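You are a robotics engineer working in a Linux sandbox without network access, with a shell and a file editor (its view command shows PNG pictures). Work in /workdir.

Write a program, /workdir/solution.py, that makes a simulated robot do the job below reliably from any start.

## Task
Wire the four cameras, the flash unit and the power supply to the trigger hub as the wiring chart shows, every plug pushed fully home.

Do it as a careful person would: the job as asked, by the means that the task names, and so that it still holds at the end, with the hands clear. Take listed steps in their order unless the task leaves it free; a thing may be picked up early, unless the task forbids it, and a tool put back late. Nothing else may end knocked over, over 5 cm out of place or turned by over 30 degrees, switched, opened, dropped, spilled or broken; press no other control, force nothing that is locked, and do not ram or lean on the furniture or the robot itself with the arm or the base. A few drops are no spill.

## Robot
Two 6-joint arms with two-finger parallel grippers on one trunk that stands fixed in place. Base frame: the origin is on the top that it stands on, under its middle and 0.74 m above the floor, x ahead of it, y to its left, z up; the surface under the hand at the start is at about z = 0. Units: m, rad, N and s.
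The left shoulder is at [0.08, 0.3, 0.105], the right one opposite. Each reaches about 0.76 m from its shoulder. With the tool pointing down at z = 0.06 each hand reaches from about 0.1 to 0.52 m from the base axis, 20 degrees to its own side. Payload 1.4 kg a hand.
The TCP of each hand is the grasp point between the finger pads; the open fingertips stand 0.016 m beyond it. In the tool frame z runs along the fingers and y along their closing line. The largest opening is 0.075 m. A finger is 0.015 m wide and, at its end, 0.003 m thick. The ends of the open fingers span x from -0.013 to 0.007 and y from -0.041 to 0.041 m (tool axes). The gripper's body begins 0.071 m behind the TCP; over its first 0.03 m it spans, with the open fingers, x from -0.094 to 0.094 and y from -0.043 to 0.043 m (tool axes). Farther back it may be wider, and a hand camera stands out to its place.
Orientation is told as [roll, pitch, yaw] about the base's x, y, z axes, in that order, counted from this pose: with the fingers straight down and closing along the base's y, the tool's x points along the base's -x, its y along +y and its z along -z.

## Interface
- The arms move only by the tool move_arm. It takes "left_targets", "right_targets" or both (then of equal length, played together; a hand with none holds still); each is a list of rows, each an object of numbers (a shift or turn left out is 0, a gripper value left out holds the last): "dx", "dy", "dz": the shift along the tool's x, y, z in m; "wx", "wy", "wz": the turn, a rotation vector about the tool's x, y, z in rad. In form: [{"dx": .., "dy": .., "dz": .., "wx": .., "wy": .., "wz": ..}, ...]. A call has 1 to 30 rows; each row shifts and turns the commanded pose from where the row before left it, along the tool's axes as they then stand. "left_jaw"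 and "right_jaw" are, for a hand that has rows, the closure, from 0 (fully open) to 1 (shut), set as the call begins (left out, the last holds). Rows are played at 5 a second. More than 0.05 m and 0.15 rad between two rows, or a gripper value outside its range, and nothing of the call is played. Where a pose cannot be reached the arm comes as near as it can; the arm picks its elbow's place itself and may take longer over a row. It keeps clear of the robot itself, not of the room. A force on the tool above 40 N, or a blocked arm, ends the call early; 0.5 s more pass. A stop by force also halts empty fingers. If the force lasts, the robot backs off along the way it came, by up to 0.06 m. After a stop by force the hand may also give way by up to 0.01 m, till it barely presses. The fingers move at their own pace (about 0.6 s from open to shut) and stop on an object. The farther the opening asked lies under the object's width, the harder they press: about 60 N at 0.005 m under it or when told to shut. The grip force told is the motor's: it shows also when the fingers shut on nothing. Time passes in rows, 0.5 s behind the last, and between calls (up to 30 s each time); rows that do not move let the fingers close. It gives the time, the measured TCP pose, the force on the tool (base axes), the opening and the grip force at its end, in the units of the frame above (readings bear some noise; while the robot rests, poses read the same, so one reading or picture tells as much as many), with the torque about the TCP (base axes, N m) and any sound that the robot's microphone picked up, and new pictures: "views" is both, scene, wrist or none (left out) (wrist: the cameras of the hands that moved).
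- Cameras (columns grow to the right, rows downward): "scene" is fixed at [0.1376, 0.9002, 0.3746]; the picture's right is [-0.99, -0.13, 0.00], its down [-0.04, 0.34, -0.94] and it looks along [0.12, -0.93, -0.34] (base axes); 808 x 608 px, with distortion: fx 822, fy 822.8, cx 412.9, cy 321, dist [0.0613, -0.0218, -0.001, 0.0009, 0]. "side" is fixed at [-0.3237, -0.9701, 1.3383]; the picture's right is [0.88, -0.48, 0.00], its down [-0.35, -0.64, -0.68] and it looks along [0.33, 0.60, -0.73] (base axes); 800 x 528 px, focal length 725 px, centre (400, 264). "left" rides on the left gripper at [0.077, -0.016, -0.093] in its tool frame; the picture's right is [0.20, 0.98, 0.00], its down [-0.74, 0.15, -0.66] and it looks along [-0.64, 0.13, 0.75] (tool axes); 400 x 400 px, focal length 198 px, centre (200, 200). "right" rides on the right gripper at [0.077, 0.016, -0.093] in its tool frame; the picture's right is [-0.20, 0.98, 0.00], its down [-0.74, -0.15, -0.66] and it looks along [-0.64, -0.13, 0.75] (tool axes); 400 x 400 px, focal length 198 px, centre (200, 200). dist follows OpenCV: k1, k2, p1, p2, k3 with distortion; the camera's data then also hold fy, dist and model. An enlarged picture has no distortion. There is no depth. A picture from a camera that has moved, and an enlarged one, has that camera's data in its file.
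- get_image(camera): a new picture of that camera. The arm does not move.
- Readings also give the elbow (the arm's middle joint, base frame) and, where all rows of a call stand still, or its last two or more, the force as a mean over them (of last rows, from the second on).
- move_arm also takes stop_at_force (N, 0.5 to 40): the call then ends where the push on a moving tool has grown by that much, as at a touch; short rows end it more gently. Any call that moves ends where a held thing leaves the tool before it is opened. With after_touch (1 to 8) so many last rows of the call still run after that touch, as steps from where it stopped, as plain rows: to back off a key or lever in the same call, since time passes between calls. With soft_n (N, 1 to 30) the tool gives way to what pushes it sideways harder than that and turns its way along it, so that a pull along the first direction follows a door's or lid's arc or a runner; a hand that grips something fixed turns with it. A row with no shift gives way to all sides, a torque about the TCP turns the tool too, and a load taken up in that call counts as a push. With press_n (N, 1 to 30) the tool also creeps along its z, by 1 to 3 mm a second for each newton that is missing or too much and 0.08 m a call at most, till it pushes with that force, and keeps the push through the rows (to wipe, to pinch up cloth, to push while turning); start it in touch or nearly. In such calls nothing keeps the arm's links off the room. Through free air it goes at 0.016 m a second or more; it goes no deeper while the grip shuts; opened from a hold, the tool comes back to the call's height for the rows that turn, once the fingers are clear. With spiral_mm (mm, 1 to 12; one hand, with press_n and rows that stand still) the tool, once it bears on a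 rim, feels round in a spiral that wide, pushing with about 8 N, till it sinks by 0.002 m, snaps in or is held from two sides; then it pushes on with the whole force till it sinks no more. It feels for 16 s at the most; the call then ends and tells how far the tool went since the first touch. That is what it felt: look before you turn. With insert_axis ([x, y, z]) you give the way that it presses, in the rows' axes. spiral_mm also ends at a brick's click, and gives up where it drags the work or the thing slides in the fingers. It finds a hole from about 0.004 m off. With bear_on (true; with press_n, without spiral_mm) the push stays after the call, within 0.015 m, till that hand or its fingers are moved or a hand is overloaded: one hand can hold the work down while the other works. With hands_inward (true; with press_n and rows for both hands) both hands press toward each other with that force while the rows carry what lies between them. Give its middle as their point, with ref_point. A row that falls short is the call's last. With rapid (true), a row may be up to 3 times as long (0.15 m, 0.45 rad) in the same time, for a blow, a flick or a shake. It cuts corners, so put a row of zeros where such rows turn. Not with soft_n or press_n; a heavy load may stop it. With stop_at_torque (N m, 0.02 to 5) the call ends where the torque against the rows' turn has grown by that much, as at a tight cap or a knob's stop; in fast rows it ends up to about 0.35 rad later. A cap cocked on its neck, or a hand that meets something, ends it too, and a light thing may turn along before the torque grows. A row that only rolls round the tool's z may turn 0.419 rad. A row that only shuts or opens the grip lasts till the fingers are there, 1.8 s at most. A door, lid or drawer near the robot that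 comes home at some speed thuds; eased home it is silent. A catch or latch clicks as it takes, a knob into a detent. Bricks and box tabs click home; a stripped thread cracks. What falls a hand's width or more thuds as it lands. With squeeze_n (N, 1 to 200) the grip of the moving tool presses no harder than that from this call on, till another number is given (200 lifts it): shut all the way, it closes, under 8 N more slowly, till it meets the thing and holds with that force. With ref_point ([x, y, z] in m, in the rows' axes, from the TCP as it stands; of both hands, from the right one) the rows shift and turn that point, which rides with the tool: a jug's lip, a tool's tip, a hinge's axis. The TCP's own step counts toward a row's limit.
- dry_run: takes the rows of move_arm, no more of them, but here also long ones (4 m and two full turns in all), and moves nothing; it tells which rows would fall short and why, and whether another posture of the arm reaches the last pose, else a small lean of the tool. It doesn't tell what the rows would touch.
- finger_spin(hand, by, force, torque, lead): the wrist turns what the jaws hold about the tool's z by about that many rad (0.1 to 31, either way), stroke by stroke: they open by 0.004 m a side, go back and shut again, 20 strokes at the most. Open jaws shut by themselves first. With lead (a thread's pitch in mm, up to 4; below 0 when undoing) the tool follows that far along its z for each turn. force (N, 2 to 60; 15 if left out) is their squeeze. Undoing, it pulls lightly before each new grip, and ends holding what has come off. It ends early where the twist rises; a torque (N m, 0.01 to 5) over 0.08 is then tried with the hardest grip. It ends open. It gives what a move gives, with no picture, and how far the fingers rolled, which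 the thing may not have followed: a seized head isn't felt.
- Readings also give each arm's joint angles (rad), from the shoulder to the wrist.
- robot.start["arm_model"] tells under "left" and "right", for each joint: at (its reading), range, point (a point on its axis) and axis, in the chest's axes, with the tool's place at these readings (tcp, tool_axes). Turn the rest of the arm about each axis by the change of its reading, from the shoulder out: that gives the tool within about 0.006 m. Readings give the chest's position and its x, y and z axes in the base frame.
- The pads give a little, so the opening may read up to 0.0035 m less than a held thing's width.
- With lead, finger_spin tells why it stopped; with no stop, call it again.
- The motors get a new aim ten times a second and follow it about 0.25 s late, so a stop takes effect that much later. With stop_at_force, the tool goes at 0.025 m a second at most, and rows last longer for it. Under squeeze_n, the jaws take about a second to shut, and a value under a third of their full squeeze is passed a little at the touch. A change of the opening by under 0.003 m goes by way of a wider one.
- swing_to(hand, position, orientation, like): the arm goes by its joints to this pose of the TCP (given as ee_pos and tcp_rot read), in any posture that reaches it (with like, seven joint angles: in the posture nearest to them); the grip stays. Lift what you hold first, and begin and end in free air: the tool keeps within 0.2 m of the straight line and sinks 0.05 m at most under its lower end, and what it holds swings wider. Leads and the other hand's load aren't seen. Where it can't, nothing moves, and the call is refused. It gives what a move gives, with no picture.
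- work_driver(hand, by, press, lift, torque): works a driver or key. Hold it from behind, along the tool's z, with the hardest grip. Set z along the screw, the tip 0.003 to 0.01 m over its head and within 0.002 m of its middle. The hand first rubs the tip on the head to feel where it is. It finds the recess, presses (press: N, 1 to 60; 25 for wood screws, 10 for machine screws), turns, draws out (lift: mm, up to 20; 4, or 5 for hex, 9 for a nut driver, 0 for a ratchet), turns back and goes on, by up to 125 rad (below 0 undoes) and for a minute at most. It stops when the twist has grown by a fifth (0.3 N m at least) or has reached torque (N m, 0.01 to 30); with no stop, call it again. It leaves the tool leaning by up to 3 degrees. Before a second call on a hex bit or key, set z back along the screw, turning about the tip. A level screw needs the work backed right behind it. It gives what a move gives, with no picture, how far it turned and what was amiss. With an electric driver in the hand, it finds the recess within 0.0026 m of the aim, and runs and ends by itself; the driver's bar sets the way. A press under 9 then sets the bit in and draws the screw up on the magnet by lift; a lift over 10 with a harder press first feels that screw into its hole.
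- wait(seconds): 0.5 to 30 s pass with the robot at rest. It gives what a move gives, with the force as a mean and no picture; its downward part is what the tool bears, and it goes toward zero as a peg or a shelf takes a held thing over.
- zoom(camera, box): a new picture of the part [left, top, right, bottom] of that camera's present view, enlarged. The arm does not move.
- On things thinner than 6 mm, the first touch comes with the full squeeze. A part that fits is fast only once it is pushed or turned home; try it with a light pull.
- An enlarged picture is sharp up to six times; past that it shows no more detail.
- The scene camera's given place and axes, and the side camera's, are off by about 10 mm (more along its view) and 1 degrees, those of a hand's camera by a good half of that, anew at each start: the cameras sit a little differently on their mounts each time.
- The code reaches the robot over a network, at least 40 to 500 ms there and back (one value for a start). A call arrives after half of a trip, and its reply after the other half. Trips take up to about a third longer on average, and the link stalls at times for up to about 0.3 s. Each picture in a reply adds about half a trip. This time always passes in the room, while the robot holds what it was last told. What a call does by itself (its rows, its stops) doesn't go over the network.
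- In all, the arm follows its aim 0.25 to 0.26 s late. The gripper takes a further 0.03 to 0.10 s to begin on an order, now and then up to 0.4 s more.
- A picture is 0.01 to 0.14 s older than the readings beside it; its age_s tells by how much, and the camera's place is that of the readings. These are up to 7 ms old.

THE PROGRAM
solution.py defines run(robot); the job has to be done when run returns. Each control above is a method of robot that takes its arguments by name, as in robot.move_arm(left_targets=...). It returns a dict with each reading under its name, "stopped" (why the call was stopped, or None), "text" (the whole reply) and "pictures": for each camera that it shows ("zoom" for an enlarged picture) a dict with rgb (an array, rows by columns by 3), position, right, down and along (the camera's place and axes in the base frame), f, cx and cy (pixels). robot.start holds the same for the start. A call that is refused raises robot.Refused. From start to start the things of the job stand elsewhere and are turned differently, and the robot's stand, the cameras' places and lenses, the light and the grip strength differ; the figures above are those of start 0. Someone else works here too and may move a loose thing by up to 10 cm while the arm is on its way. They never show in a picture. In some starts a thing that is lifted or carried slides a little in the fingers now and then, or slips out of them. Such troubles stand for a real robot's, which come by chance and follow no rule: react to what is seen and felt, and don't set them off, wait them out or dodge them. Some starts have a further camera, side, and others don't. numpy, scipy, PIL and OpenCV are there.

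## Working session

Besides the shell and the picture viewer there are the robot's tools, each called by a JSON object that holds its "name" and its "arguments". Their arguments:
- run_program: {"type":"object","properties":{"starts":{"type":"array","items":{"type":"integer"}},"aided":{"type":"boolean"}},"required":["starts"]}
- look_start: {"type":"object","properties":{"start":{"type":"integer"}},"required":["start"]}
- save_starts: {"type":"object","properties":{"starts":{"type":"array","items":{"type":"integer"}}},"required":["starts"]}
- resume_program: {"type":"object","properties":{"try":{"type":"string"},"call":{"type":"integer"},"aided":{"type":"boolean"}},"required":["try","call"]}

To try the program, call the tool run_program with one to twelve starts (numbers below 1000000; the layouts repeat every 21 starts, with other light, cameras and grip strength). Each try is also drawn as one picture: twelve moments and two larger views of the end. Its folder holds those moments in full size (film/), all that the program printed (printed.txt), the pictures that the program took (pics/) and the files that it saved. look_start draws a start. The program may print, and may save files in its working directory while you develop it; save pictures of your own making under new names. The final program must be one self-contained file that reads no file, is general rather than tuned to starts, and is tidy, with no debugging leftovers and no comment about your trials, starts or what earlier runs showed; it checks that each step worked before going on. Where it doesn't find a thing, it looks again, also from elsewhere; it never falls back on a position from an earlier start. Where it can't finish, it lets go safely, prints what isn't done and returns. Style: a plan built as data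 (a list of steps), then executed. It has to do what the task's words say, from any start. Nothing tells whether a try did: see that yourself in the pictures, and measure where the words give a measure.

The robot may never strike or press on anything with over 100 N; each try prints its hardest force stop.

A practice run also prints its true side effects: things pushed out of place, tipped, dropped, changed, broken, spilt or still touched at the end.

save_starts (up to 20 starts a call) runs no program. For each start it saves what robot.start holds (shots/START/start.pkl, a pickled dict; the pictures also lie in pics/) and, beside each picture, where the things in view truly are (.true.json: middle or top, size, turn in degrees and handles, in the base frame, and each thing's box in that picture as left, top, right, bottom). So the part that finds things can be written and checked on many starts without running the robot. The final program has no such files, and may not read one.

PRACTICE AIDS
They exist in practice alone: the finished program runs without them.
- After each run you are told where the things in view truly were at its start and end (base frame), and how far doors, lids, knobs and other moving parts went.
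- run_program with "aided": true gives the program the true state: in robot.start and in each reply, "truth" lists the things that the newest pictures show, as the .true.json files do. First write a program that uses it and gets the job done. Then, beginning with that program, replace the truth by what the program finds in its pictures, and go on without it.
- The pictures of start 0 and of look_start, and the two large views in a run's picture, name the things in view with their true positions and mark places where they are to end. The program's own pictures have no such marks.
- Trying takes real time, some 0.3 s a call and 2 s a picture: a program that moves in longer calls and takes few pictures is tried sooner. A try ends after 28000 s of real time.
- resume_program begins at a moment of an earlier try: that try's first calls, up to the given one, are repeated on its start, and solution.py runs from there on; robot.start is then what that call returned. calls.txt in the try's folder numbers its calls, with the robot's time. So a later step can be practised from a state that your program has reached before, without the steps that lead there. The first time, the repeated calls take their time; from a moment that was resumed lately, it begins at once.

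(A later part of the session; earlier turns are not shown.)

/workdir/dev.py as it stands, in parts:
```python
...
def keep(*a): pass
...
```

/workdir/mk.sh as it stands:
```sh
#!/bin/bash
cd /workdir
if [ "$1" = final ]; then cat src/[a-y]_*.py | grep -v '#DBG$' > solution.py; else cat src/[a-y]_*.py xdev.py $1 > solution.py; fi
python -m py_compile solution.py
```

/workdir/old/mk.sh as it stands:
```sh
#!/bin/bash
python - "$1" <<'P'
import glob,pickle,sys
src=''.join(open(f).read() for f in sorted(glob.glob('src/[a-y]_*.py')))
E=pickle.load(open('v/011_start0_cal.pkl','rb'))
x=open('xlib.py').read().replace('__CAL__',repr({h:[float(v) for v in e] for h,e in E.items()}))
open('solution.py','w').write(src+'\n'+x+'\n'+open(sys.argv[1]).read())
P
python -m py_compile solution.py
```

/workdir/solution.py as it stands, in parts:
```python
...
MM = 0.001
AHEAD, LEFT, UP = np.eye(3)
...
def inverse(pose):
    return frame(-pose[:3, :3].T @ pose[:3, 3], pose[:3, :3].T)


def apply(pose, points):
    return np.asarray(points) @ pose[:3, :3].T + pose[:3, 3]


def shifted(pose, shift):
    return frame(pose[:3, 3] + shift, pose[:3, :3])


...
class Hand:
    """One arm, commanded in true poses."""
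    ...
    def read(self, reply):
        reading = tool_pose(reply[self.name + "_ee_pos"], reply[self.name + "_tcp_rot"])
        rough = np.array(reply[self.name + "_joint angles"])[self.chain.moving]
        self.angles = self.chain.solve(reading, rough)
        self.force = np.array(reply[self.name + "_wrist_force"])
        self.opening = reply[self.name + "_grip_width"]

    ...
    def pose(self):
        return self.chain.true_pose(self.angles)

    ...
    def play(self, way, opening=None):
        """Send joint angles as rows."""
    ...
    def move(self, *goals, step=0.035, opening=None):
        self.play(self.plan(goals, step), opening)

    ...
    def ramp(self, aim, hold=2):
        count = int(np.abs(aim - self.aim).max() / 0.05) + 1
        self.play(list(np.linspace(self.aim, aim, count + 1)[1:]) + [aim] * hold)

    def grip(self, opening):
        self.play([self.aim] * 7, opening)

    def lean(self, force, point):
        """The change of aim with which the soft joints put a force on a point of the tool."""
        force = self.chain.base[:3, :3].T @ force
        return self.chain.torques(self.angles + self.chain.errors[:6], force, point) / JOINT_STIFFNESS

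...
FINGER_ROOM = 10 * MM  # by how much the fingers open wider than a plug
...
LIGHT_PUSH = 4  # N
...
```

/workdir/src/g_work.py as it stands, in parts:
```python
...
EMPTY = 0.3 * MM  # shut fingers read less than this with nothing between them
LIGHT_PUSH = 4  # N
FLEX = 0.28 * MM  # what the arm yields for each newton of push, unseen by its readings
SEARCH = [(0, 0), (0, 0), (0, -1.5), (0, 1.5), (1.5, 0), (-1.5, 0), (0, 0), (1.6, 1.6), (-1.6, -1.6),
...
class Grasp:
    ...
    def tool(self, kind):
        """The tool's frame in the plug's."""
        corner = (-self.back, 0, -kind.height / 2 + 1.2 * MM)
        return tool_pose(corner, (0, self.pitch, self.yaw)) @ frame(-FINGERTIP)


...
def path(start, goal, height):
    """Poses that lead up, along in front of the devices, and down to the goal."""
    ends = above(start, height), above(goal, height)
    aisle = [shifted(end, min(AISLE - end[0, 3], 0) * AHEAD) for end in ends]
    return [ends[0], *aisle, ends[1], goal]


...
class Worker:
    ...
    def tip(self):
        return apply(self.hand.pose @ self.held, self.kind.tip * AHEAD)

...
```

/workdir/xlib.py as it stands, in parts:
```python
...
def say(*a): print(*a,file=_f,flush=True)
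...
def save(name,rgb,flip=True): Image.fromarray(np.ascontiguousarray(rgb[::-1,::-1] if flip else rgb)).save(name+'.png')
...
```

```bash
cd /workdir && cat > probe.py <<'EOF'
import sys,pickle,numpy as np
start,name,plug,y,body=int(sys.argv[1]),sys.argv[2],sys.argv[3],float(sys.argv[4]),open(sys.argv[5]).read()
s=pickle.load(open(f'shots/{start}/start.pkl','rb'))
def plain(o):
    if isinstance(o,dict): return {k:plain(v) for k,v in o.items() if k not in('rgb','text','truth')}
    if isinstance(o,np.ndarray): return o.tolist()
    if isinstance(o,(list,tuple)): return [plain(x) for x in o]
    if isinstance(o,np.generic): return o.item()
    return o
src=open('old/final_042.py').read()
src+=f'''
START={plain(s)!r}
def run(robot):
    now=robot.start
    class R:
        start={{**START,**{{k:v for k,v in now.items() if k.startswith(("left_","right_"))}}}}
        def __getattr__(self,k): return getattr(robot,k)
    hand=Hand(R(),{name!r})
    c=START["pictures"]["scene"]; d=np.array([0.42,{y},0.05])-c["position"]
    u=c["cx"]+c["f"]*(d@c["right"])/(d@c["along"]); v=c["cy"]+c["f"]*(d@c["down"])/(d@c["along"])
    def tell(tag):
        r=robot.zoom(camera="scene",box=[int(u-66),int(v-50),int(u+66),int(v+50)])
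        t=[t for t in r.get("truth",[]) if t["name"]=={plug!r} and abs(t["centre"][1]-{y})<0.02]
        if not t:
            r=robot.get_image(camera={name!r})
            t=[dict(t,box=None) for t in r.get("truth",[]) if t["name"]=={plug!r} and abs(t["centre"][1]-{y})<0.02]
        print(tag,[(x["centre"],x.get("yaw"),x.get("tilt"),x.get("box")) for x in t],np.round(hand.pose[:3,3]*1000,1),hand.force,hand.opening,hand.snapped)
        hand.snapped=False
    point=apply(inverse(hand.pose),hand.pose[:3,3]+np.array([0.03,0,-0.008]))
    def press(aim,force,low=LIGHT_PUSH):
        newton=hand.lean(AHEAD,point)
        rise=np.linspace(low,force,int((force-low)/3)+2)
        hand.play([aim+p*newton for p in (*rise,*rise[::-1])])
'''+''.join('    '+l+'\n' for l in body.splitlines())
open('solution.py','w').write(src)
EOF
cat > pb1.txt <<'EOF'
tell("after click")
hand.grip(min(hand.opening+FINGER_ROOM,0.035)); tell("open")
hand.grip(0); tell("shut")
aim=hand.aim
for f in (8,13,18,22):
    press(aim,f); tell(f"press {f}")
    hand.ramp(hand.angles); tell("  relaxed")
    hand.grip(min(hand.opening+FINGER_ROOM,0.035)); tell("  open")
    hand.grip(0)
hand.grip(min(hand.opening+FINGER_ROOM,0.035))
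hand.move(shifted(hand.pose,-0.03*hand.pose[:3,2]),step=0.02); tell("away")
robot.wait(seconds=20); tell("20 s on")
EOF
python probe.py 3001 right "sync plug" -0.26 pb1.txt && python -m py_compile solution.py && echo ok
```

```text
ok
```

{"name": "resume_program", "arguments": {"try": "044_start3001", "call": 684, "aided": true}}

```text
start 3001: the program ran to its end; ended at 1375 s after 38 calls; force stops 0; side effects: none; picture: runs/046_start3001/film.png
truly, at the start (base frame, m): power lead middle [0.273, 0.349, 0.003]; power plug middle [0.38, 0.376, 0.006], turned -94.0 degrees; power plug middle [0.375, 0.308, 0.006], turned -94.0 degrees; sync lead middle [0.183, -0.255, 0.003]; sync plug middle [0.295, -0.244, 0.006], turned -102.0 degrees; sync plug middle [0.28, -0.311, 0.006], turned -102.0 degrees; data lead middle [0.194, 0.249, 0.004]; data plug middle [0.303, 0.253, 0.006], turned -106.0 degrees; data plug middle [0.286, 0.188, 0.006], turned -107.0 degrees; data lead middle [0.267, 0.179, 0.003]; data plug middle [0.376, 0.191, 0.006], turned -102.0 degrees; data plug middle [0.361, 0.124, 0.006], turned -102.0 degrees; data lead middle [0.283, 0.02, 0.003]; data plug middle [0.386, 0.057, 0.006], turned -89.0 degrees; data plug middle [0.388, -0.011, 0.006], turned -89.0 degrees; data lead middle [0.179, -0.119, 0.003]
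truly, at the end (base frame, m): power lead middle [0.328, 0.24, 0.031]; power plug middle [0.421, 0.34, 0.049], turned -90.0 degrees; power plug middle [0.421, 0.14, 0.05], turned -90.0 degrees; sync lead middle [0.328, -0.159, 0.03]; sync plug middle [0.423, -0.06, 0.05], turned -90.0 degrees; sync plug middle [0.423, -0.26, 0.05], turned -90.0 degrees; data lead middle [0.327, 0.172, 0.028]; data plug middle [0.421, 0.268, 0.05], turned -90.0 degrees; data plug middle [0.421, 0.1, 0.05], turned -90.0 degrees; data lead middle [0.326, 0.149, 0.026]; data plug middle [0.421, 0.205, 0.05], turned -90.0 degrees; data plug middle [0.421, 0.06, 0.05], turned -90.0 degrees; data lead middle [0.321, -0.073, 0.025]; data plug middle [0.421, -0.02, 0.05], turned -90.0 degrees; data plug middle [0.421, -0.125, 0.05], turned -90.0 degrees; data lead middle [0.33, -0.083, 0.028]
after click [([0.422, -0.26, 0.049], -91.0, 93, None)] [ 406.2 -261.5   51.3] [-1.5 -0.1 -0.3] 0.0109 False
open [([0.422, -0.26, 0.049], -91.0, 92, None)] [ 406.3 -260.8   51.2] [-1.2 -0.4  0.4] 0.0207 False
shut [([0.422, -0.26, 0.049], -91.0, 92, None)] [ 406.3 -261.    51.2] [-0.2 -0.2  0.8] 0.0108 False
press 8 [([0.422, -0.26, 0.049], -91.0, 92, None)] [ 407.3 -262.    51.6] [-4.5 -0.3 -1.5] 0.0108 False
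  relaxed [([0.422, -0.26, 0.049], -91.0, 92, None)] [ 406.5 -262.1   51.4] [-3.4  0.7 -0.9] 0.0108 False
  open [([0.422, -0.26, 0.049], -91.0, 92, None)] [ 406.6 -262.    51.4] [-3.1 -0.6  0.2] 0.0207 False
press 13 [([0.423, -0.26, 0.049], -90.0, 92, None)] [ 407.9 -261.3   51.6] [-0.9 -0.3 -0.4] 0.0107 False
  relaxed [([0.423, -0.26, 0.049], -90.0, 92, None)] [ 407.4 -261.1   51.2] [-0.2 -0.3  0. ] 0.0107 False
  open [([0.423, -0.26, 0.049], -90.0, 92, None)] [ 407.5 -260.8   51.3] [-0.1 -0.2 -1. ] 0.0208 False
press 18 [([0.423, -0.26, 0.049], -90.0, 92, None)] [ 408.1 -261.1   51.6] [1.6 0.1 0.3] 0.0112 False
  relaxed [([0.423, -0.26, 0.049], -90.0, 92, None)] [ 407.4 -261.    51.1] [-0.1  0.   0.3] 0.0112 False
  open [([0.423, -0.26, 0.05], -90.0, 91, None)] [ 407.5 -261.2   51.1] [-0.4 -0.2 -0.2] 0.0208 False
press 22 [([0.423, -0.26, 0.05], -90.0, 91, None)] [ 408.4 -262.    51.7] [-6.6 -1.1 -2.9] 0.0111 False
  relaxed [([0.423, -0.26, 0.05], -90.0, 91, None)] [ 407.5 -261.8   51.2] [-0.1  0.4  0.9] 0.0111 False
  open [([0.423, -0.26, 0.05], -90.0, 91, None)] [ 407.5 -261.7   51.2] [-0.1  0.  -0.2] 0.021 False
away [([0.423, -0.26, 0.05], -90.0, 91, None)] [ 391.9 -260.8   71.8] [ 2.2 -0.8 -2.1] 0.0206 False
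20 s on [([0.423, -0.26, 0.05], -90.0, 91, None)] [ 391.9 -260.8   71.8] [ 2.2 -0.8 -2.1] 0.0206 False
```

```bash
cd /workdir && grep -n "def push" -A58 src/g_work.py | cut -c1-200 && grep -n "def press_again" -A36 src/g_work.py | cut -c1-200
```

```text
319:    def push(self, place):
320-        """Push the plug at this place of the face. Tells whether it snapped home."""
321-        hand, point = self.hand, apply(self.held, self.kind.tip * AHEAD)
322-        self.line_up(place - 0.005 * AHEAD)
323-        newton = hand.lean(AHEAD, point)
324-        way = hand.plan([self.tool_at(place + 0.0015 * AHEAD)], step=0.0013)
325-        hand.snapped = False
326-        hand.play(hand.shiver(way + [way[-1] + push * newton for push in np.linspace(0.5, 2.5, 5)], point))
327-        say('   touch', (self.tip - place) * 1000, hand.force, hand.snapped)  #DBG
328-        touched = self.press(way[-1], LIGHT_PUSH + 1)
329-        if self.press(way[-1], 13) < touched + 1.2 * MM and not hand.snapped:
330-            self.depth = touched
331-        else:
332-            with contextlib.suppress(Trouble):  # a hard push may be ended as a blocked arm
333-                for force in (18, 22, 26, 28, 30):
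334-                    if not hand.snapped:
335-                        self.press(way[-1], force)
336-        if hand.snapped:
337-            return True
338-        for pull in (0, 4, 8, 14, 20):
339-            hand.ramp(way[0] - pull * newton)
340-            if self.tip[0] < self.depth - 0.001:
341-                break
342-        return False
343-
344-    def plug_in(self, socket):
345-        """Carry the held plug to its socket and push it home."""
346-        self.check_hold(socket)
347-        self.carry(frame(socket.place - (self.kind.tip + 0.03) * AHEAD))
348-        self.check_hold(socket)
349-        for number, (left, up) in enumerate(SEARCH):
350-            if number % 3 == 0:
351-                eye, ray = self.sight(socket)
352-            say('  try', number, left, up, 'depth', round(self.depth * 1000, 1))  #DBG
353-            if self.push(eye + ray * (self.depth - eye[0]) + (0, left * MM, up * MM)):
354-                self.hand.ramp(self.hand.angles)
355-                say('  HOME', socket.name, 'after', number + 1)  #DBG
356-                return Seat(self, self.hand.pose, self.hand.pose @ self.held)
357-        raise Trouble(f"the plug did not go into {socket.name}")
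358-
359-    # ------------------------------------------------------------ checking
360-
361-    def see_seat(self, kind, seat):
362-        """The pose of a plug in its socket, and how well that fits."""
363-        self.hover(kind, seat.tool)
364-        view, loose = self.look(seat.plug, 36), 0.0003 if seat.fit else 0.002
365-        pose, fit = fit_plug([view], kind, seat.plug, (0.002, 0.002, loose, 0.03, 0.05, 0.06))
366-        if fit < 0.8 or not seat.matches(pose, fit):
367-            say('   first seat', show(inverse(seat.plug) @ pose), round(fit, 2))  #DBG
368-            guesses = [seat.plug @ nudge([0, 0, 0, 0, tilt, yaw]) @ frame(-out * MM * AHEAD)
369-                       for out, tilt, yaw in ASKEW]
370-            other = max((fit_plug([view], kind, guess, (0.002, 0.001, 0.001, 0.05, 0.1, 0.08)) for guess in guesses),
371-                        key=lambda option: option[1])
372-            pose, fit = other if other[1] > fit + 0.08 else (pose, fit)
373-        say('   seat', seat.plug[:3, 3] * 1000, show(inverse(seat.plug) @ pose), round(seat.fit, 2), round(fit, 2)); keep('seat', view, kind, pose)  #DBG
374-        return pose, fit
375-
376-    def press_again(self, seat, pose):
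377-        """Straighten the plug below the hand, which is seen at this pose, and push it home.
376:    def press_again(self, seat, pose):
377-        """Straighten the plug below the hand, which is seen at this pose, and push it home.
378-
379-        One that only dangles by its tip is laid on the table instead. Tells whether the plug is in.
380-        """
381-        hand, moved, pinch = self.hand, difference(pose, seat.plug), frame(-0.02 * AHEAD)
382-        self.held, hand.snapped = inverse(seat.tool) @ seat.plug, False
383-        turned = turn(np.clip(moved[3:], (0, -0.15, -0.4), (0, 0.05, 0.4))) @ seat.plug[:3, :3]
384-        tool = frame((pose @ pinch)[:3, 3], turned) @ inverse(self.held @ pinch)
385-        hand.settle(shifted(tool, 0.03 * UP), tool, step=0.02)
386-        hand.grip(0)
387-        say('   regrip', moved[:3] * 1000, np.degrees(moved[3:]), round(hand.opening * 1000, 1))  #DBG
388-        if not self.holds(self.kind.width):
389-            return False
390-        if moved[4] < -0.25:
391-            down = (0.012 - apply(tool, FINGERTIP)[2]) * UP
392-            hand.move(shifted(tool, -0.03 * AHEAD), shifted(tool, down - 0.045 * AHEAD), step=0.012)
393-            say('   TAKEN down')  #DBG
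394-            return False
395-        hand.move(shifted(seat.tool, min(moved[0], 0) * AHEAD), step=0.002)
396-        aim = hand.angles_at(seat.tool)
397-        with contextlib.suppress(Trouble):  # a hard push may be ended as a blocked arm
398-            for force in (12, 19, 24, 29):
399-                self.press(aim, force)
400-                if hand.snapped or (force >= 19 and hand.pose[0, 3] > seat.tool[0, 3] - 1 * MM):
401-                    break
402-        hand.ramp(hand.angles)
403-        say('   PRESSED again', (hand.pose[:3, 3] - seat.tool[:3, 3]) * 1000, hand.snapped)  #DBG
404-        if hand.pose[0, 3] < seat.tool[0, 3] - 2 * MM and not hand.snapped:
405-            raise Trouble("the plug did not go home again")
406-        return True
407-
408-
```

```bash
cd /workdir && python - <<'EOF'
p='src/g_work.py'; s=open(p).read()
def rep(a,b):
    global s
    assert s.count(a)==1,(a,s.count(a)); s=s.replace(a,b)
rep('LIGHT_PUSH = 4  # N\n','LIGHT_PUSH, LAST_PUSH = 4, 18  # N\n')
rep('Tells whether it snapped home."""','Tells whether it snapped in."""')
rep('''    def plug_in(self, socket):
''','''    def push_home(self):
        """Push a plug on until it goes no deeper, since it snaps in a little before it is home."""
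        hand = self.hand
        hand.ramp(hand.angles)
        for _ in range(3):
            before = self.tip[0]
            with contextlib.suppress(Trouble):  # a hard push may be ended as a blocked arm
                self.press(hand.aim, LAST_PUSH)
            hand.ramp(hand.angles)
            say('   deeper', round((self.tip[0] - before) * 1000, 2))  #DBG
            if self.tip[0] < before + 0.5 * MM:
                break

    def plug_in(self, socket):
''')
rep('''                self.hand.ramp(self.hand.angles)
                say('  HOME\'''','''                self.push_home()
                say('  HOME\'''')
rep('''        if hand.pose[0, 3] < seat.tool[0, 3] - 2 * MM and not hand.snapped:
''','''        if hand.snapped:
            self.push_home()
        elif hand.pose[0, 3] < seat.tool[0, 3] - 2 * MM:
''')
open(p,'w').write(s)
EOF
./mk.sh final && cp solution.py old/final_047.py && cp -r src old/src_047 && diff old/final_042.py solution.py; md5sum solution.py; awk 'length>120' solution.py | wc -l; grep -c "say(\|keep(\|DBG" solution.py
```

```text
998c998
< LIGHT_PUSH = 4  # N
---
> LIGHT_PUSH, LAST_PUSH = 4, 18  # N
1300c1300
<         """Push the plug at this place of the face. Tells whether it snapped home."""
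---
>         """Push the plug at this place of the face. Tells whether it snapped in."""
1322a1323,1334
>     def push_home(self):
>         """Push a plug on until it goes no deeper, since it snaps in a little before it is home."""
>         hand = self.hand
>         hand.ramp(hand.angles)
>         for _ in range(3):
>             before = self.tip[0]
>             with contextlib.suppress(Trouble):  # a hard push may be ended as a blocked arm
>                 self.press(hand.aim, LAST_PUSH)
>             hand.ramp(hand.angles)
>             if self.tip[0] < before + 0.5 * MM:
>                 break
> 
1332c1344
<                 self.hand.ramp(self.hand.angles)
---
>                 self.push_home()
1376c1388,1390
<         if hand.pose[0, 3] < seat.tool[0, 3] - 2 * MM and not hand.snapped:
---
>         if hand.snapped:
>             self.push_home()
>         elif hand.pose[0, 3] < seat.tool[0, 3] - 2 * MM:
d4c6da8433fd0e7ad09651e2cafcd6f1  solution.py
0
0
```

{"name": "run_program", "arguments": {"starts": [3001,3007,4000,4001,4002,4003,4004,4005,4006,4007,4008,4009]}}

```text
start 3001: the program ran to its end; ended at 1354 s after 700 calls; force stops 0; side effects: none; picture: runs/047_start3001/film.png
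truly, at the start (base frame, m): power lead middle [0.273, 0.349, 0.003]; power plug middle [0.38, 0.376, 0.006], turned -94.0 degrees; power plug middle [0.375, 0.308, 0.006], turned -94.0 degrees; sync lead middle [0.183, -0.255, 0.003]; sync plug middle [0.295, -0.244, 0.006], turned -102.0 degrees; sync plug middle [0.28, -0.311, 0.006], turned -102.0 degrees; data lead middle [0.194, 0.249, 0.004]; data plug middle [0.303, 0.253, 0.006], turned -106.0 degrees; data plug middle [0.286, 0.188, 0.006], turned -107.0 degrees; data lead middle [0.267, 0.179, 0.003]; data plug middle [0.376, 0.191, 0.006], turned -102.0 degrees; data plug middle [0.361, 0.124, 0.006], turned -102.0 degrees; data lead middle [0.283, 0.02, 0.003]; data plug middle [0.386, 0.057, 0.006], turned -89.0 degrees; data plug middle [0.388, -0.011, 0.006], turned -89.0 degrees; data lead middle [0.179, -0.119, 0.003]
truly, at the end (base frame, m): power lead middle [0.328, 0.24, 0.03]; power plug middle [0.421, 0.34, 0.049], turned -90.0 degrees; power plug middle [0.421, 0.14, 0.049], turned -90.0 degrees; sync lead middle [0.328, -0.159, 0.03]; sync plug middle [0.423, -0.06, 0.05], turned -90.0 degrees; sync plug middle [0.423, -0.26, 0.049], turned -91.0 degrees; data lead middle [0.327, 0.172, 0.028]; data plug middle [0.421, 0.268, 0.05], turned -90.0 degrees; data plug middle [0.421, 0.1, 0.05], turned -90.0 degrees; data lead middle [0.326, 0.149, 0.027]; data plug middle [0.421, 0.205, 0.05], turned -90.0 degrees; data plug middle [0.421, 0.06, 0.05], turned -90.0 degrees; data lead middle [0.321, -0.073, 0.025]; data plug middle [0.421, -0.02, 0.05], turned -90.0 degrees; data plug middle [0.421, -0.125, 0.05], turned -90.0 degrees; data lead middle [0.33, -0.083, 0.029]
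All six leads are plugged in.

start 3007: the program ran to its end; ended at 1762 s after 1053 calls; force stops 1, the hardest at 40 N; side effects: none; picture: runs/047_start3007/film.png
truly, at the start (base frame, m): power lead middle [0.228, 0.423, 0.003]; power plug middle [0.334, 0.394, 0.006], turned -124.0 degrees; power plug middle [0.296, 0.337, 0.006], turned -122.0 degrees; sync lead middle [0.261, -0.239, 0.003]; sync plug middle [0.36, -0.187, 0.006], turned -80.0 degrees; sync plug middle [0.371, -0.254, 0.006], turned -80.0 degrees; data lead middle [0.287, 0.327, 0.003]; data plug middle [0.395, 0.342, 0.006], turned -101.0 degrees; data plug middle [0.383, 0.275, 0.006], turned -100.0 degrees; data lead middle [0.23, 0.153, 0.004]; data plug middle [0.31, 0.23, 0.006], turned -64.0 degrees; data plug middle [0.338, 0.167, 0.006], turned -63.0 degrees; data lead middle [0.266, 0.09, 0.004]; data plug middle [0.373, 0.118, 0.006], turned -94.0 degrees; data plug middle [0.368, 0.051, 0.006], turned -94.0 degrees; data lead middle [0.207, -0.057, 0.003]
truly, at the end (base frame, m): power lead middle [0.328, 0.34, 0.031]; power plug middle [0.421, 0.44, 0.05], turned -90.0 degrees; power plug middle [0.421, 0.24, 0.05], turned -90.0 degrees; sync lead middle [0.328, -0.059, 0.03]; sync plug middle [0.423, 0.04, 0.05], turned -90.0 degrees; sync plug middle [0.423, -0.16, 0.049], turned -91.0 degrees; data lead middle [0.327, 0.28, 0.024]; data plug middle [0.421, 0.368, 0.05], turned -89.0 degrees; data plug middle [0.421, 0.2, 0.05], turned -90.0 degrees; data lead middle [0.336, 0.198, 0.031]; data plug middle [0.421, 0.305, 0.05], turned -89.0 degrees; data plug middle [0.421, 0.16, 0.05], turned -90.0 degrees; data lead middle [0.329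, 0.057, 0.029]; data plug middle [0.421, 0.08, 0.05], turned -90.0 degrees; data plug middle [0.421, -0.025, 0.05], turned -91.0 degrees; data lead middle [0.33, 0.016, 0.03]
plug in the other end of the lead of the green camera: something is in the fingers' way
plug in the other end of the lead of the green camera: the left arm stopped: stopped in row 1 (left hand): the force on the tool passed its limit at 40 N (the readings are from after the stop); the commanded pose is now the measured one
All six leads are plugged in.

start 4000: the program ran to its end; ended at 1283 s after 712 calls; force stops 0; side effects: none; picture: runs/047_start4000/film.png
truly, at the start (base frame, m): power lead middle [0.24, 0.261, 0.003]; power plug middle [0.33, 0.324, 0.006], turned -73.0 degrees; power plug middle [0.349, 0.259, 0.006], turned -73.0 degrees; sync lead middle [0.174, -0.379, 0.003]; sync plug middle [0.274, -0.328, 0.006], turned -81.0 degrees; sync plug middle [0.285, -0.395, 0.006], turned -81.0 degrees; data lead middle [0.226, 0.09, 0.003]; data plug middle [0.298, 0.173, 0.006], turned -59.0 degrees; data plug middle [0.333, 0.114, 0.006], turned -59.0 degrees; data lead middle [0.283, -0.017, 0.003]; data plug middle [0.387, 0.019, 0.006], turned -89.0 degrees; data plug middle [0.388, -0.049, 0.006], turned -89.0 degrees; data lead middle [0.208, -0.142, 0.004]; data plug middle [0.311, -0.102, 0.006], turned -88.0 degrees; data plug middle [0.314, -0.17, 0.006], turned -87.0 degrees; data lead middle [0.298, -0.19, 0.003]
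truly, at the end (base frame, m): power lead middle [0.329, 0.14, 0.029]; power plug middle [0.421, 0.24, 0.05], turned -90.0 degrees; power plug middle [0.421, 0.04, 0.05], turned -90.0 degrees; sync lead middle [0.328, -0.259, 0.031]; sync plug middle [0.423, -0.16, 0.05], turned -90.0 degrees; sync plug middle [0.423, -0.36, 0.049], turned -90.0 degrees; data lead middle [0.325, 0.084, 0.028]; data plug middle [0.421, 0.168, 0.05], turned -90.0 degrees; data plug middle [0.421, 0.0, 0.05], turned -90.0 degrees; data lead middle [0.324, 0.032, 0.025]; data plug middle [0.421, 0.105, 0.05], turned -90.0 degrees; data plug middle [0.421, -0.04, 0.05], turned -90.0 degrees; data lead middle [0.33, -0.184, 0.031]; data plug middle [0.421, -0.08, 0.05], turned -90.0 degrees; data plug middle [0.421, -0.288, 0.05], turned -90.0 degrees; data lead middle [0.321, -0.171, 0.025]
All six leads are plugged in.

start 4001: the program ran to its end; ended at 1258 s after 734 calls; force stops 0; side effects: none; picture: runs/047_start4001/film.png
truly, at the start (base frame, m): power lead middle [0.206, 0.323, 0.029]; power plug middle [0.296, 0.383, 0.006], turned 17.0 degrees; power plug middle [0.305, 0.302, 0.01], turned -13.0 degrees; sync lead middle [0.257, -0.306, 0.003]; sync plug middle [0.357, -0.256, 0.006], turned -82.0 degrees; sync plug middle [0.367, -0.324, 0.006], turned -82.0 degrees; data lead middle [0.247, 0.249, 0.003]; data plug middle [0.355, 0.27, 0.006], turned -97.0 degrees; data plug middle [0.346, 0.203, 0.006], turned -96.0 degrees; data lead middle [0.221, 0.089, 0.004]; data plug middle [0.321, 0.133, 0.006], turned -84.0 degrees; data plug middle [0.328, 0.067, 0.006], turned -84.0 degrees; data lead middle [0.279, 0.025, 0.003]; data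 plug middle [0.388, 0.023, 0.006], turned -107.0 degrees; data plug middle [0.367, -0.041, 0.006], turned -109.0 degrees; data lead middle [0.288, -0.152, 0.003]
truly, at the end (base frame, m): power lead middle [0.328, 0.241, 0.036]; power plug middle [0.421, 0.34, 0.05], turned -90.0 degrees; power plug middle [0.421, 0.14, 0.05], turned -128.0 degrees; sync lead middle [0.329, -0.159, 0.029]; sync plug middle [0.423, -0.06, 0.05], turned -90.0 degrees; sync plug middle [0.423, -0.26, 0.049], turned -90.0 degrees; data lead middle [0.325, 0.184, 0.028]; data plug middle [0.421, 0.268, 0.05], turned -90.0 degrees; data plug middle [0.421, 0.1, 0.05], turned -90.0 degrees; data lead middle [0.324, 0.132, 0.025]; data plug middle [0.421, 0.205, 0.05], turned -90.0 degrees; data plug middle [0.421, 0.06, 0.05], turned -90.0 degrees; data lead middle [0.323, -0.079, 0.023]; data plug middle [0.421, -0.02, 0.05], turned -90.0 degrees; data plug middle [0.42, -0.125, 0.049], turned -90.0 degrees; data lead middle [0.331, -0.085, 0.027]
All six leads are plugged in.

start 4002: the program ran to its end; ended at 1135 s after 677 calls; force stops 0; side effects: none; picture: runs/047_start4002/film.png
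truly, at the start (base frame, m): power lead middle [0.313, 0.45, 0.003]; power plug middle [0.419, 0.42, 0.006], turned -124.0 degrees; power plug middle [0.381, 0.364, 0.006], turned -124.0 degrees; sync lead middle [0.192, -0.248, 0.004]; sync plug middle [0.303, -0.233, 0.006], turned -98.0 degrees; sync plug middle [0.291, -0.295, 0.006], turned -98.0 degrees; data lead middle [0.201, 0.204, 0.004]; data plug middle [0.288, 0.272, 0.006], turned -69.0 degrees; data plug middle [0.309, 0.212, 0.006], turned -70.0 degrees; data lead middle [0.239, 0.12, 0.004]; data plug middle [0.349, 0.125, 0.006], turned -106.0 degrees; data plug middle [0.33, 0.059, 0.006], turned -106.0 degrees; data lead middle [0.263, -0.047, 0.003]; data plug middle [0.359, 0.005, 0.006], turned -80.0 degrees; data plug middle [0.371, -0.062, 0.006], turned -80.0 degrees; data lead middle [0.207, -0.166, 0.003]
truly, at the end (base frame, m): power lead middle [0.328, 0.24, 0.028]; power plug middle [0.421, 0.34, 0.049], turned -90.0 degrees; power plug middle [0.421, 0.14, 0.049], turned -90.0 degrees; sync lead middle [0.328, -0.159, 0.031]; sync plug middle [0.423, -0.06, 0.05], turned -90.0 degrees; sync plug middle [0.423, -0.26, 0.049], turned -91.0 degrees; data lead middle [0.325, 0.184, 0.027]; data plug middle [0.421, 0.268, 0.05], turned -90.0 degrees; data plug middle [0.421, 0.1, 0.05], turned -90.0 degrees; data lead middle [0.324, 0.133, 0.025]; data plug middle [0.421, 0.205, 0.05], turned -90.0 degrees; data plug middle [0.421, 0.06, 0.05], turned -90.0 degrees; data lead middle [0.321, -0.074, 0.025]; data plug middle [0.421, -0.02, 0.05], turned -90.0 degrees; data plug middle [0.421, -0.125, 0.049], turned -90.0 degrees; data lead middle [0.329, -0.083, 0.031]
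All six leads are plugged in.

start 4003: the program ran to its end; ended at 1630 s after 1001 calls; force stops 0; side effects: none; picture: runs/047_start4003/film.png
truly, at the start (base frame, m): power lead middle [0.293, 0.271, 0.003]; power plug middle [0.373, 0.297, 0.006], turned -62.0 degrees; power plug middle [0.405, 0.237, 0.006], turned -62.0 degrees; sync lead middle [0.278, -0.282, 0.004]; sync plug middle [0.39, -0.272, 0.006], turned -102.0 degrees; sync plug middle [0.374, -0.338, 0.006], turned -104.0 degrees; data lead middle [0.177, 0.244, 0.003]; data plug middle [0.286, 0.237, 0.006], turned -111.0 degrees; data plug middle [0.262, 0.174, 0.006], turned -111.0 degrees; data lead middle [0.27, 0.143, 0.003]; data plug middle [0.383, 0.172, 0.006], turned -125.0 degrees; data plug middle [0.344, 0.116, 0.006], turned -125.0 degrees; data lead middle [0.271, 0.027, 0.003]; data plug middle [0.38, 0.018, 0.006], turned -113.0 degrees; data plug middle [0.354, -0.045, 0.006], turned -113.0 degrees; data lead middle [0.236, -0.208, 0.003]
truly, at the end (base frame, m): power lead middle [0.335, 0.257, 0.026]; power plug middle [0.421, 0.34, 0.049], turned -89.0 degrees; power plug middle [0.421, 0.14, 0.05], turned -90.0 degrees; sync lead middle [0.328, -0.159, 0.03]; sync plug middle [0.423, -0.06, 0.05], turned -90.0 degrees; sync plug middle [0.423, -0.26, 0.049], turned -90.0 degrees; data lead middle [0.326, 0.186, 0.026]; data plug middle [0.421, 0.268, 0.05], turned -90.0 degrees; data plug middle [0.421, 0.1, 0.05], turned -90.0 degrees; data lead middle [0.335, 0.103, 0.026]; data plug middle [0.421, 0.205, 0.05], turned -90.0 degrees; data plug middle [0.421, 0.06, 0.05], turned -90.0 degrees; data lead middle [0.321, -0.073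, 0.025]; data plug middle [0.421, -0.02, 0.05], turned -90.0 degrees; data plug middle [0.421, -0.125, 0.05], turned -90.0 degrees; data lead middle [0.33, -0.083, 0.029]
make room for the lead of the green camera: the plug lies otherwise than it seemed
make room for the lead of the green camera: the plug cannot be reached in this way
plug in the other end of the lead of the red camera: the fingers do not hold the plug by its sides
plug in the other end of the lead of the red camera: something is in the fingers' way
plug in one end of the lead of the blue camera: the right arm stopped: stopped in row 10 (right hand): the held thing left the tool; the commanded pose is now the measured one
All six leads are plugged in.

start 4004: the program ran to its end; ended at 1324 s after 773 calls; force stops 0; side effects: none; picture: runs/047_start4004/film.png
truly, at the start (base frame, m): power lead middle [0.219, 0.286, 0.003]; power plug middle [0.325, 0.314, 0.006], turned -94.0 degrees; power plug middle [0.321, 0.246, 0.006], turned -94.0 degrees; sync lead middle [0.219, -0.275, 0.004]; sync plug middle [0.329, -0.252, 0.006], turned -95.0 degrees; sync plug middle [0.322, -0.32, 0.006], turned -97.0 degrees; data lead middle [0.177, 0.172, 0.003]; data plug middle [0.287, 0.178, 0.006], turned -105.0 degrees; data plug middle [0.269, 0.113, 0.006], turned -105.0 degrees; data lead middle [0.267, 0.135, 0.008]; data plug middle [0.375, 0.135, 0.006], turned -107.0 degrees; data plug middle [0.355, 0.07, 0.006], turned -107.0 degrees; data lead middle [0.264, 0.005, 0.003]; data plug middle [0.372, 0.022, 0.006], turned -100.0 degrees; data plug middle [0.361, -0.045, 0.006], turned -100.0 degrees; data lead middle [0.243, -0.21, 0.003]
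truly, at the end (base frame, m): power lead middle [0.329, 0.239, 0.027]; power plug middle [0.421, 0.34, 0.049], turned -90.0 degrees; power plug middle [0.421, 0.14, 0.049], turned -90.0 degrees; sync lead middle [0.329, -0.159, 0.029]; sync plug middle [0.423, -0.06, 0.05], turned -90.0 degrees; sync plug middle [0.423, -0.26, 0.05], turned -91.0 degrees; data lead middle [0.324, 0.131, 0.025]; data plug middle [0.421, 0.205, 0.05], turned -90.0 degrees; data plug middle [0.421, 0.06, 0.05], turned -90.0 degrees; data lead middle [0.326, 0.188, 0.027]; data plug middle [0.421, 0.268, 0.05], turned -90.0 degrees; data plug middle [0.421, 0.1, 0.05], turned -90.0 degrees; data lead middle [0.322, -0.075, 0.023]; data plug middle [0.421, -0.02, 0.05], turned -90.0 degrees; data plug middle [0.421, -0.125, 0.049], turned -90.0 degrees; data lead middle [0.331, -0.084, 0.028]
All six leads are plugged in.

start 4005: the program ran to its end; ended at 1286 s after 737 calls; force stops 0; side effects: none; picture: runs/047_start4005/film.png
truly, at the start (base frame, m): power lead middle [0.204, 0.357, 0.003]; power plug middle [0.313, 0.376, 0.006], turned -98.0 degrees; power plug middle [0.303, 0.308, 0.006], turned -98.0 degrees; sync lead middle [0.284, -0.363, 0.003]; sync plug middle [0.354, -0.276, 0.006], turned -57.0 degrees; sync plug middle [0.392, -0.333, 0.006], turned -57.0 degrees; data lead middle [0.183, 0.223, 0.003]; data plug middle [0.285, 0.26, 0.006], turned -88.0 degrees; data plug middle [0.288, 0.192, 0.006], turned -88.0 degrees; data lead middle [0.303, 0.127, 0.003]; data plug middle [0.384, 0.2, 0.006], turned -66.0 degrees; data plug middle [0.412, 0.138, 0.006], turned -66.0 degrees; data lead middle [0.264, -0.091, 0.004];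 data plug middle [0.333, -0.006, 0.006], turned -58.0 degrees; data plug middle [0.369, -0.064, 0.006], turned -57.0 degrees; data lead middle [0.213, -0.113, 0.003]
truly, at the end (base frame, m): power lead middle [0.329, 0.24, 0.029]; power plug middle [0.421, 0.34, 0.05], turned -90.0 degrees; power plug middle [0.421, 0.14, 0.05], turned -90.0 degrees; sync lead middle [0.328, -0.159, 0.03]; sync plug middle [0.423, -0.06, 0.05], turned -90.0 degrees; sync plug middle [0.423, -0.26, 0.05], turned -90.0 degrees; data lead middle [0.325, 0.184, 0.027]; data plug middle [0.421, 0.268, 0.05], turned -90.0 degrees; data plug middle [0.421, 0.1, 0.05], turned -90.0 degrees; data lead middle [0.324, 0.133, 0.025]; data plug middle [0.421, 0.205, 0.05], turned -90.0 degrees; data plug middle [0.421, 0.06, 0.05], turned -90.0 degrees; data lead middle [0.321, -0.073, 0.025]; data plug middle [0.421, -0.02, 0.05], turned -90.0 degrees; data plug middle [0.421, -0.125, 0.05], turned -90.0 degrees; data lead middle [0.331, -0.083, 0.029]
All six leads are plugged in.

start 4006: the program ran to its end; ended at 1619 s after 851 calls; force stops 0; side effects: none; picture: runs/047_start4006/film.png
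truly, at the start (base frame, m): power lead middle [0.35, 0.463, 0.003]; power plug middle [0.454, 0.429, 0.006], turned -126.0 degrees; power plug middle [0.414, 0.374, 0.006], turned -126.0 degrees; sync lead middle [0.279, -0.287, 0.003]; sync plug middle [0.389, -0.269, 0.006], turned -99.0 degrees; sync plug middle [0.379, -0.336, 0.006], turned -99.0 degrees; data lead middle [0.284, 0.26, 0.003]; data plug middle [0.393, 0.269, 0.006], turned -103.0 degrees; data plug middle [0.377, 0.203, 0.006], turned -103.0 degrees; data lead middle [0.278, 0.129, 0.003]; data plug middle [0.388, 0.135, 0.006], turned -105.0 degrees; data plug middle [0.37, 0.069, 0.006], turned -105.0 degrees; data lead middle [0.234, 0.003, 0.003]; data plug middle [0.34, 0.03, 0.006], turned -94.0 degrees; data plug middle [0.335, -0.038, 0.006], turned -94.0 degrees; data lead middle [0.294, -0.12, 0.003]
truly, at the end (base frame, m): power lead middle [0.329, 0.24, 0.028]; power plug middle [0.421, 0.34, 0.049], turned -90.0 degrees; power plug middle [0.421, 0.14, 0.049], turned -90.0 degrees; sync lead middle [0.328, -0.159, 0.031]; sync plug middle [0.423, -0.06, 0.05], turned -90.0 degrees; sync plug middle [0.423, -0.26, 0.049], turned -91.0 degrees; data lead middle [0.325, 0.184, 0.027]; data plug middle [0.421, 0.268, 0.05], turned -90.0 degrees; data plug middle [0.421, 0.1, 0.05], turned -90.0 degrees; data lead middle [0.324, 0.132, 0.025]; data plug middle [0.421, 0.06, 0.05], turned -90.0 degrees; data lead middle [0.33, -0.084, 0.03]; data plug middle [0.421, 0.02, 0.05], turned -90.0 degrees; data plug middle [0.421, -0.188, 0.05], turned -90.0 degrees; data lead middle [0.321, -0.073, 0.026]; data plug middle [0.421, -0.02, 0.05], turned -89.0 degrees
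All six leads are plugged in.

start 4007: the program ran to its end; ended at 1272 s after 699 calls; force stops 0; side effects: none; picture: runs/047_start4007/film.png
truly, at the start (base frame, m): power lead middle [0.224, 0.394, 0.003]; power plug middle [0.333, 0.39, 0.006], turned -110.0 degrees; power plug middle [0.31, 0.326, 0.006], turned -110.0 degrees; sync lead middle [0.227, -0.32, 0.003]; sync plug middle [0.317, -0.254, 0.006], turned -71.0 degrees; sync plug middle [0.339, -0.318, 0.006], turned -71.0 degrees; data lead middle [0.249, 0.259, 0.003]; data plug middle [0.359, 0.256, 0.006], turned -110.0 degrees; data plug middle [0.336, 0.192, 0.006], turned -110.0 degrees; data lead middle [0.275, 0.094, 0.003]; data plug middle [0.379, 0.13, 0.006], turned -89.0 degrees; data plug middle [0.38, 0.062, 0.006], turned -89.0 degrees; data lead middle [0.22, 0.019, 0.004]; data plug middle [0.331, 0.021, 0.006], turned -104.0 degrees; data plug middle [0.31, -0.042, 0.006], turned -109.0 degrees; data lead middle [0.23, -0.099, 0.003]
truly, at the end (base frame, m): power lead middle [0.329, 0.24, 0.029]; power plug middle [0.421, 0.34, 0.049], turned -90.0 degrees; power plug middle [0.421, 0.14, 0.05], turned -90.0 degrees; sync lead middle [0.328, -0.159, 0.03]; sync plug middle [0.423, -0.06, 0.05], turned -90.0 degrees; sync plug middle [0.423, -0.26, 0.05], turned -91.0 degrees; data lead middle [0.326, 0.184, 0.025]; data plug middle [0.421, 0.268, 0.05], turned -90.0 degrees; data plug middle [0.421, 0.1, 0.05], turned -90.0 degrees; data lead middle [0.324, 0.133, 0.026]; data plug middle [0.421, 0.205, 0.05], turned -90.0 degrees; data plug middle [0.421, 0.06, 0.05], turned -90.0 degrees; data lead middle [0.331, -0.084, 0.029]; data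 plug middle [0.421, 0.02, 0.05], turned -90.0 degrees; data plug middle [0.421, -0.188, 0.05], turned -90.0 degrees; data lead middle [0.322, -0.071, 0.025]
All six leads are plugged in.

start 4008: the program ran to its end; ended at 1357 s after 746 calls; force stops 0; side effects: none; picture: runs/047_start4008/film.png
truly, at the start (base frame, m): power lead middle [0.208, 0.405, 0.003]; power plug middle [0.316, 0.384, 0.006], turned -119.0 degrees; power plug middle [0.283, 0.325, 0.006], turned -119.0 degrees; sync lead middle [0.327, -0.35, 0.003]; sync plug middle [0.403, -0.268, 0.006], turned -61.0 degrees; sync plug middle [0.437, -0.327, 0.006], turned -61.0 degrees; data lead middle [0.199, 0.272, 0.003]; data plug middle [0.305, 0.244, 0.006], turned -123.0 degrees; data plug middle [0.268, 0.187, 0.006], turned -123.0 degrees; data lead middle [0.289, 0.157, 0.003]; data plug middle [0.396, 0.196, 0.006], turned -125.0 degrees; data plug middle [0.357, 0.14, 0.006], turned -125.0 degrees; data lead middle [0.265, -0.076, 0.004]; data plug middle [0.332, 0.011, 0.006], turned -54.0 degrees; data plug middle [0.37, -0.045, 0.006], turned -55.0 degrees; data lead middle [0.273, -0.155, 0.004]
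truly, at the end (base frame, m): power lead middle [0.329, 0.24, 0.03]; power plug middle [0.421, 0.34, 0.05], turned -90.0 degrees; power plug middle [0.421, 0.14, 0.05], turned -90.0 degrees; sync lead middle [0.328, -0.159, 0.031]; sync plug middle [0.423, -0.06, 0.05], turned -90.0 degrees; sync plug middle [0.423, -0.26, 0.05], turned -91.0 degrees; data lead middle [0.34, 0.152, 0.033]; data plug middle [0.421, 0.268, 0.05], turned -90.0 degrees; data plug middle [0.421, 0.1, 0.05], turned -90.0 degrees; data lead middle [0.333, 0.109, 0.027]; data plug middle [0.421, 0.205, 0.05], turned -90.0 degrees; data plug middle [0.421, 0.06, 0.05], turned -90.0 degrees; data lead middle [0.33, -0.084, 0.031]; data plug middle [0.421, 0.02, 0.05], turned -90.0 degrees; data plug middle [0.421, -0.188, 0.05], turned -90.0 degrees; data lead middle [0.321, -0.072, 0.025]
All six leads are plugged in.

start 4009: the program ran to its end; ended at 1264 s after 694 calls; force stops 0; side effects: none; picture: runs/047_start4009/film.png
truly, at the start (base frame, m): power lead middle [0.273, 0.349, 0.003]; power plug middle [0.38, 0.376, 0.006], turned -94.0 degrees; power plug middle [0.375, 0.308, 0.006], turned -94.0 degrees; sync lead middle [0.183, -0.255, 0.003]; sync plug middle [0.295, -0.244, 0.006], turned -102.0 degrees; sync plug middle [0.28, -0.311, 0.006], turned -102.0 degrees; data lead middle [0.194, 0.249, 0.004]; data plug middle [0.303, 0.253, 0.006], turned -106.0 degrees; data plug middle [0.286, 0.188, 0.006], turned -107.0 degrees; data lead middle [0.267, 0.179, 0.003]; data plug middle [0.376, 0.191, 0.006], turned -102.0 degrees; data plug middle [0.361, 0.124, 0.006], turned -102.0 degrees; data lead middle [0.283, 0.02, 0.003]; data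 plug middle [0.386, 0.057, 0.006], turned -89.0 degrees; data plug middle [0.388, -0.011, 0.006], turned -89.0 degrees; data lead middle [0.179, -0.119, 0.003]
truly, at the end (base frame, m): power lead middle [0.328, 0.239, 0.03]; power plug middle [0.421, 0.34, 0.049], turned -90.0 degrees; power plug middle [0.421, 0.14, 0.049], turned -90.0 degrees; sync lead middle [0.328, -0.159, 0.03]; sync plug middle [0.423, -0.06, 0.05], turned -90.0 degrees; sync plug middle [0.423, -0.26, 0.049], turned -90.0 degrees; data lead middle [0.326, 0.172, 0.028]; data plug middle [0.421, 0.268, 0.05], turned -89.0 degrees; data plug middle [0.421, 0.1, 0.049], turned -90.0 degrees; data lead middle [0.326, 0.149, 0.026]; data plug middle [0.421, 0.205, 0.05], turned -90.0 degrees; data plug middle [0.421, 0.06, 0.05], turned -90.0 degrees; data lead middle [0.321, -0.073, 0.025]; data plug middle [0.421, -0.02, 0.05], turned -90.0 degrees; data plug middle [0.421, -0.125, 0.05], turned -90.0 degrees; data lead middle [0.331, -0.083, 0.029]
All six leads are plugged in.
```

```bash
cd /workdir && cat > u85.py <<'EOF'
import sys,glob,os,numpy as np
from PIL import Image, ImageDraw
fs=sorted(glob.glob(f'runs/{sys.argv[1]}/pics/*_zoom.png'),key=lambda f:int(os.path.basename(f).split('_')[0]))[20:]
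S=130;n=14
M=Image.new('RGB',(n*S,((len(fs)+n-1)//n)*S))
for i,f in enumerate(fs):
    im=np.asarray(Image.open(f).convert('RGB').resize((S,S),Image.LANCZOS))/255.
    im=Image.fromarray((255*im**0.6).astype(np.uint8)); ImageDraw.Draw(im).text((3,3),os.path.basename(f).split('_')[0],fill=(255,0,255)); M.paste(im,((i%n)*S,(i//n)*S))
M.save(sys.argv[2])
EOF
cat > u86.py <<'EOF'
import sys,glob,os,numpy as np
from PIL import Image, ImageDraw
run,out,S,n=sys.argv[1],sys.argv[2],int(sys.argv[3]),int(sys.argv[4]); ks=sys.argv[5:]
M=Image.new('RGB',(n*S,((len(ks)+n-1)//n)*S))
for i,k in enumerate(ks):
    f=glob.glob(f'runs/{run}/pics/{int(k):03d}_*.png')[0]
    im=np.asarray(Image.open(f).convert('RGB').resize((S,S),Image.LANCZOS))/255.
    im=Image.fromarray((255*im**0.6).astype(np.uint8)); ImageDraw.Draw(im).text((3,3),os.path.basename(f),fill=(255,0,255)); M.paste(im,((i%n)*S,(i//n)*S))
M.save(out)
EOF
python u85.py 047_start4001 v/f.png; python u85.py 047_start3007 v/g.png
```

```text
(no output)
```

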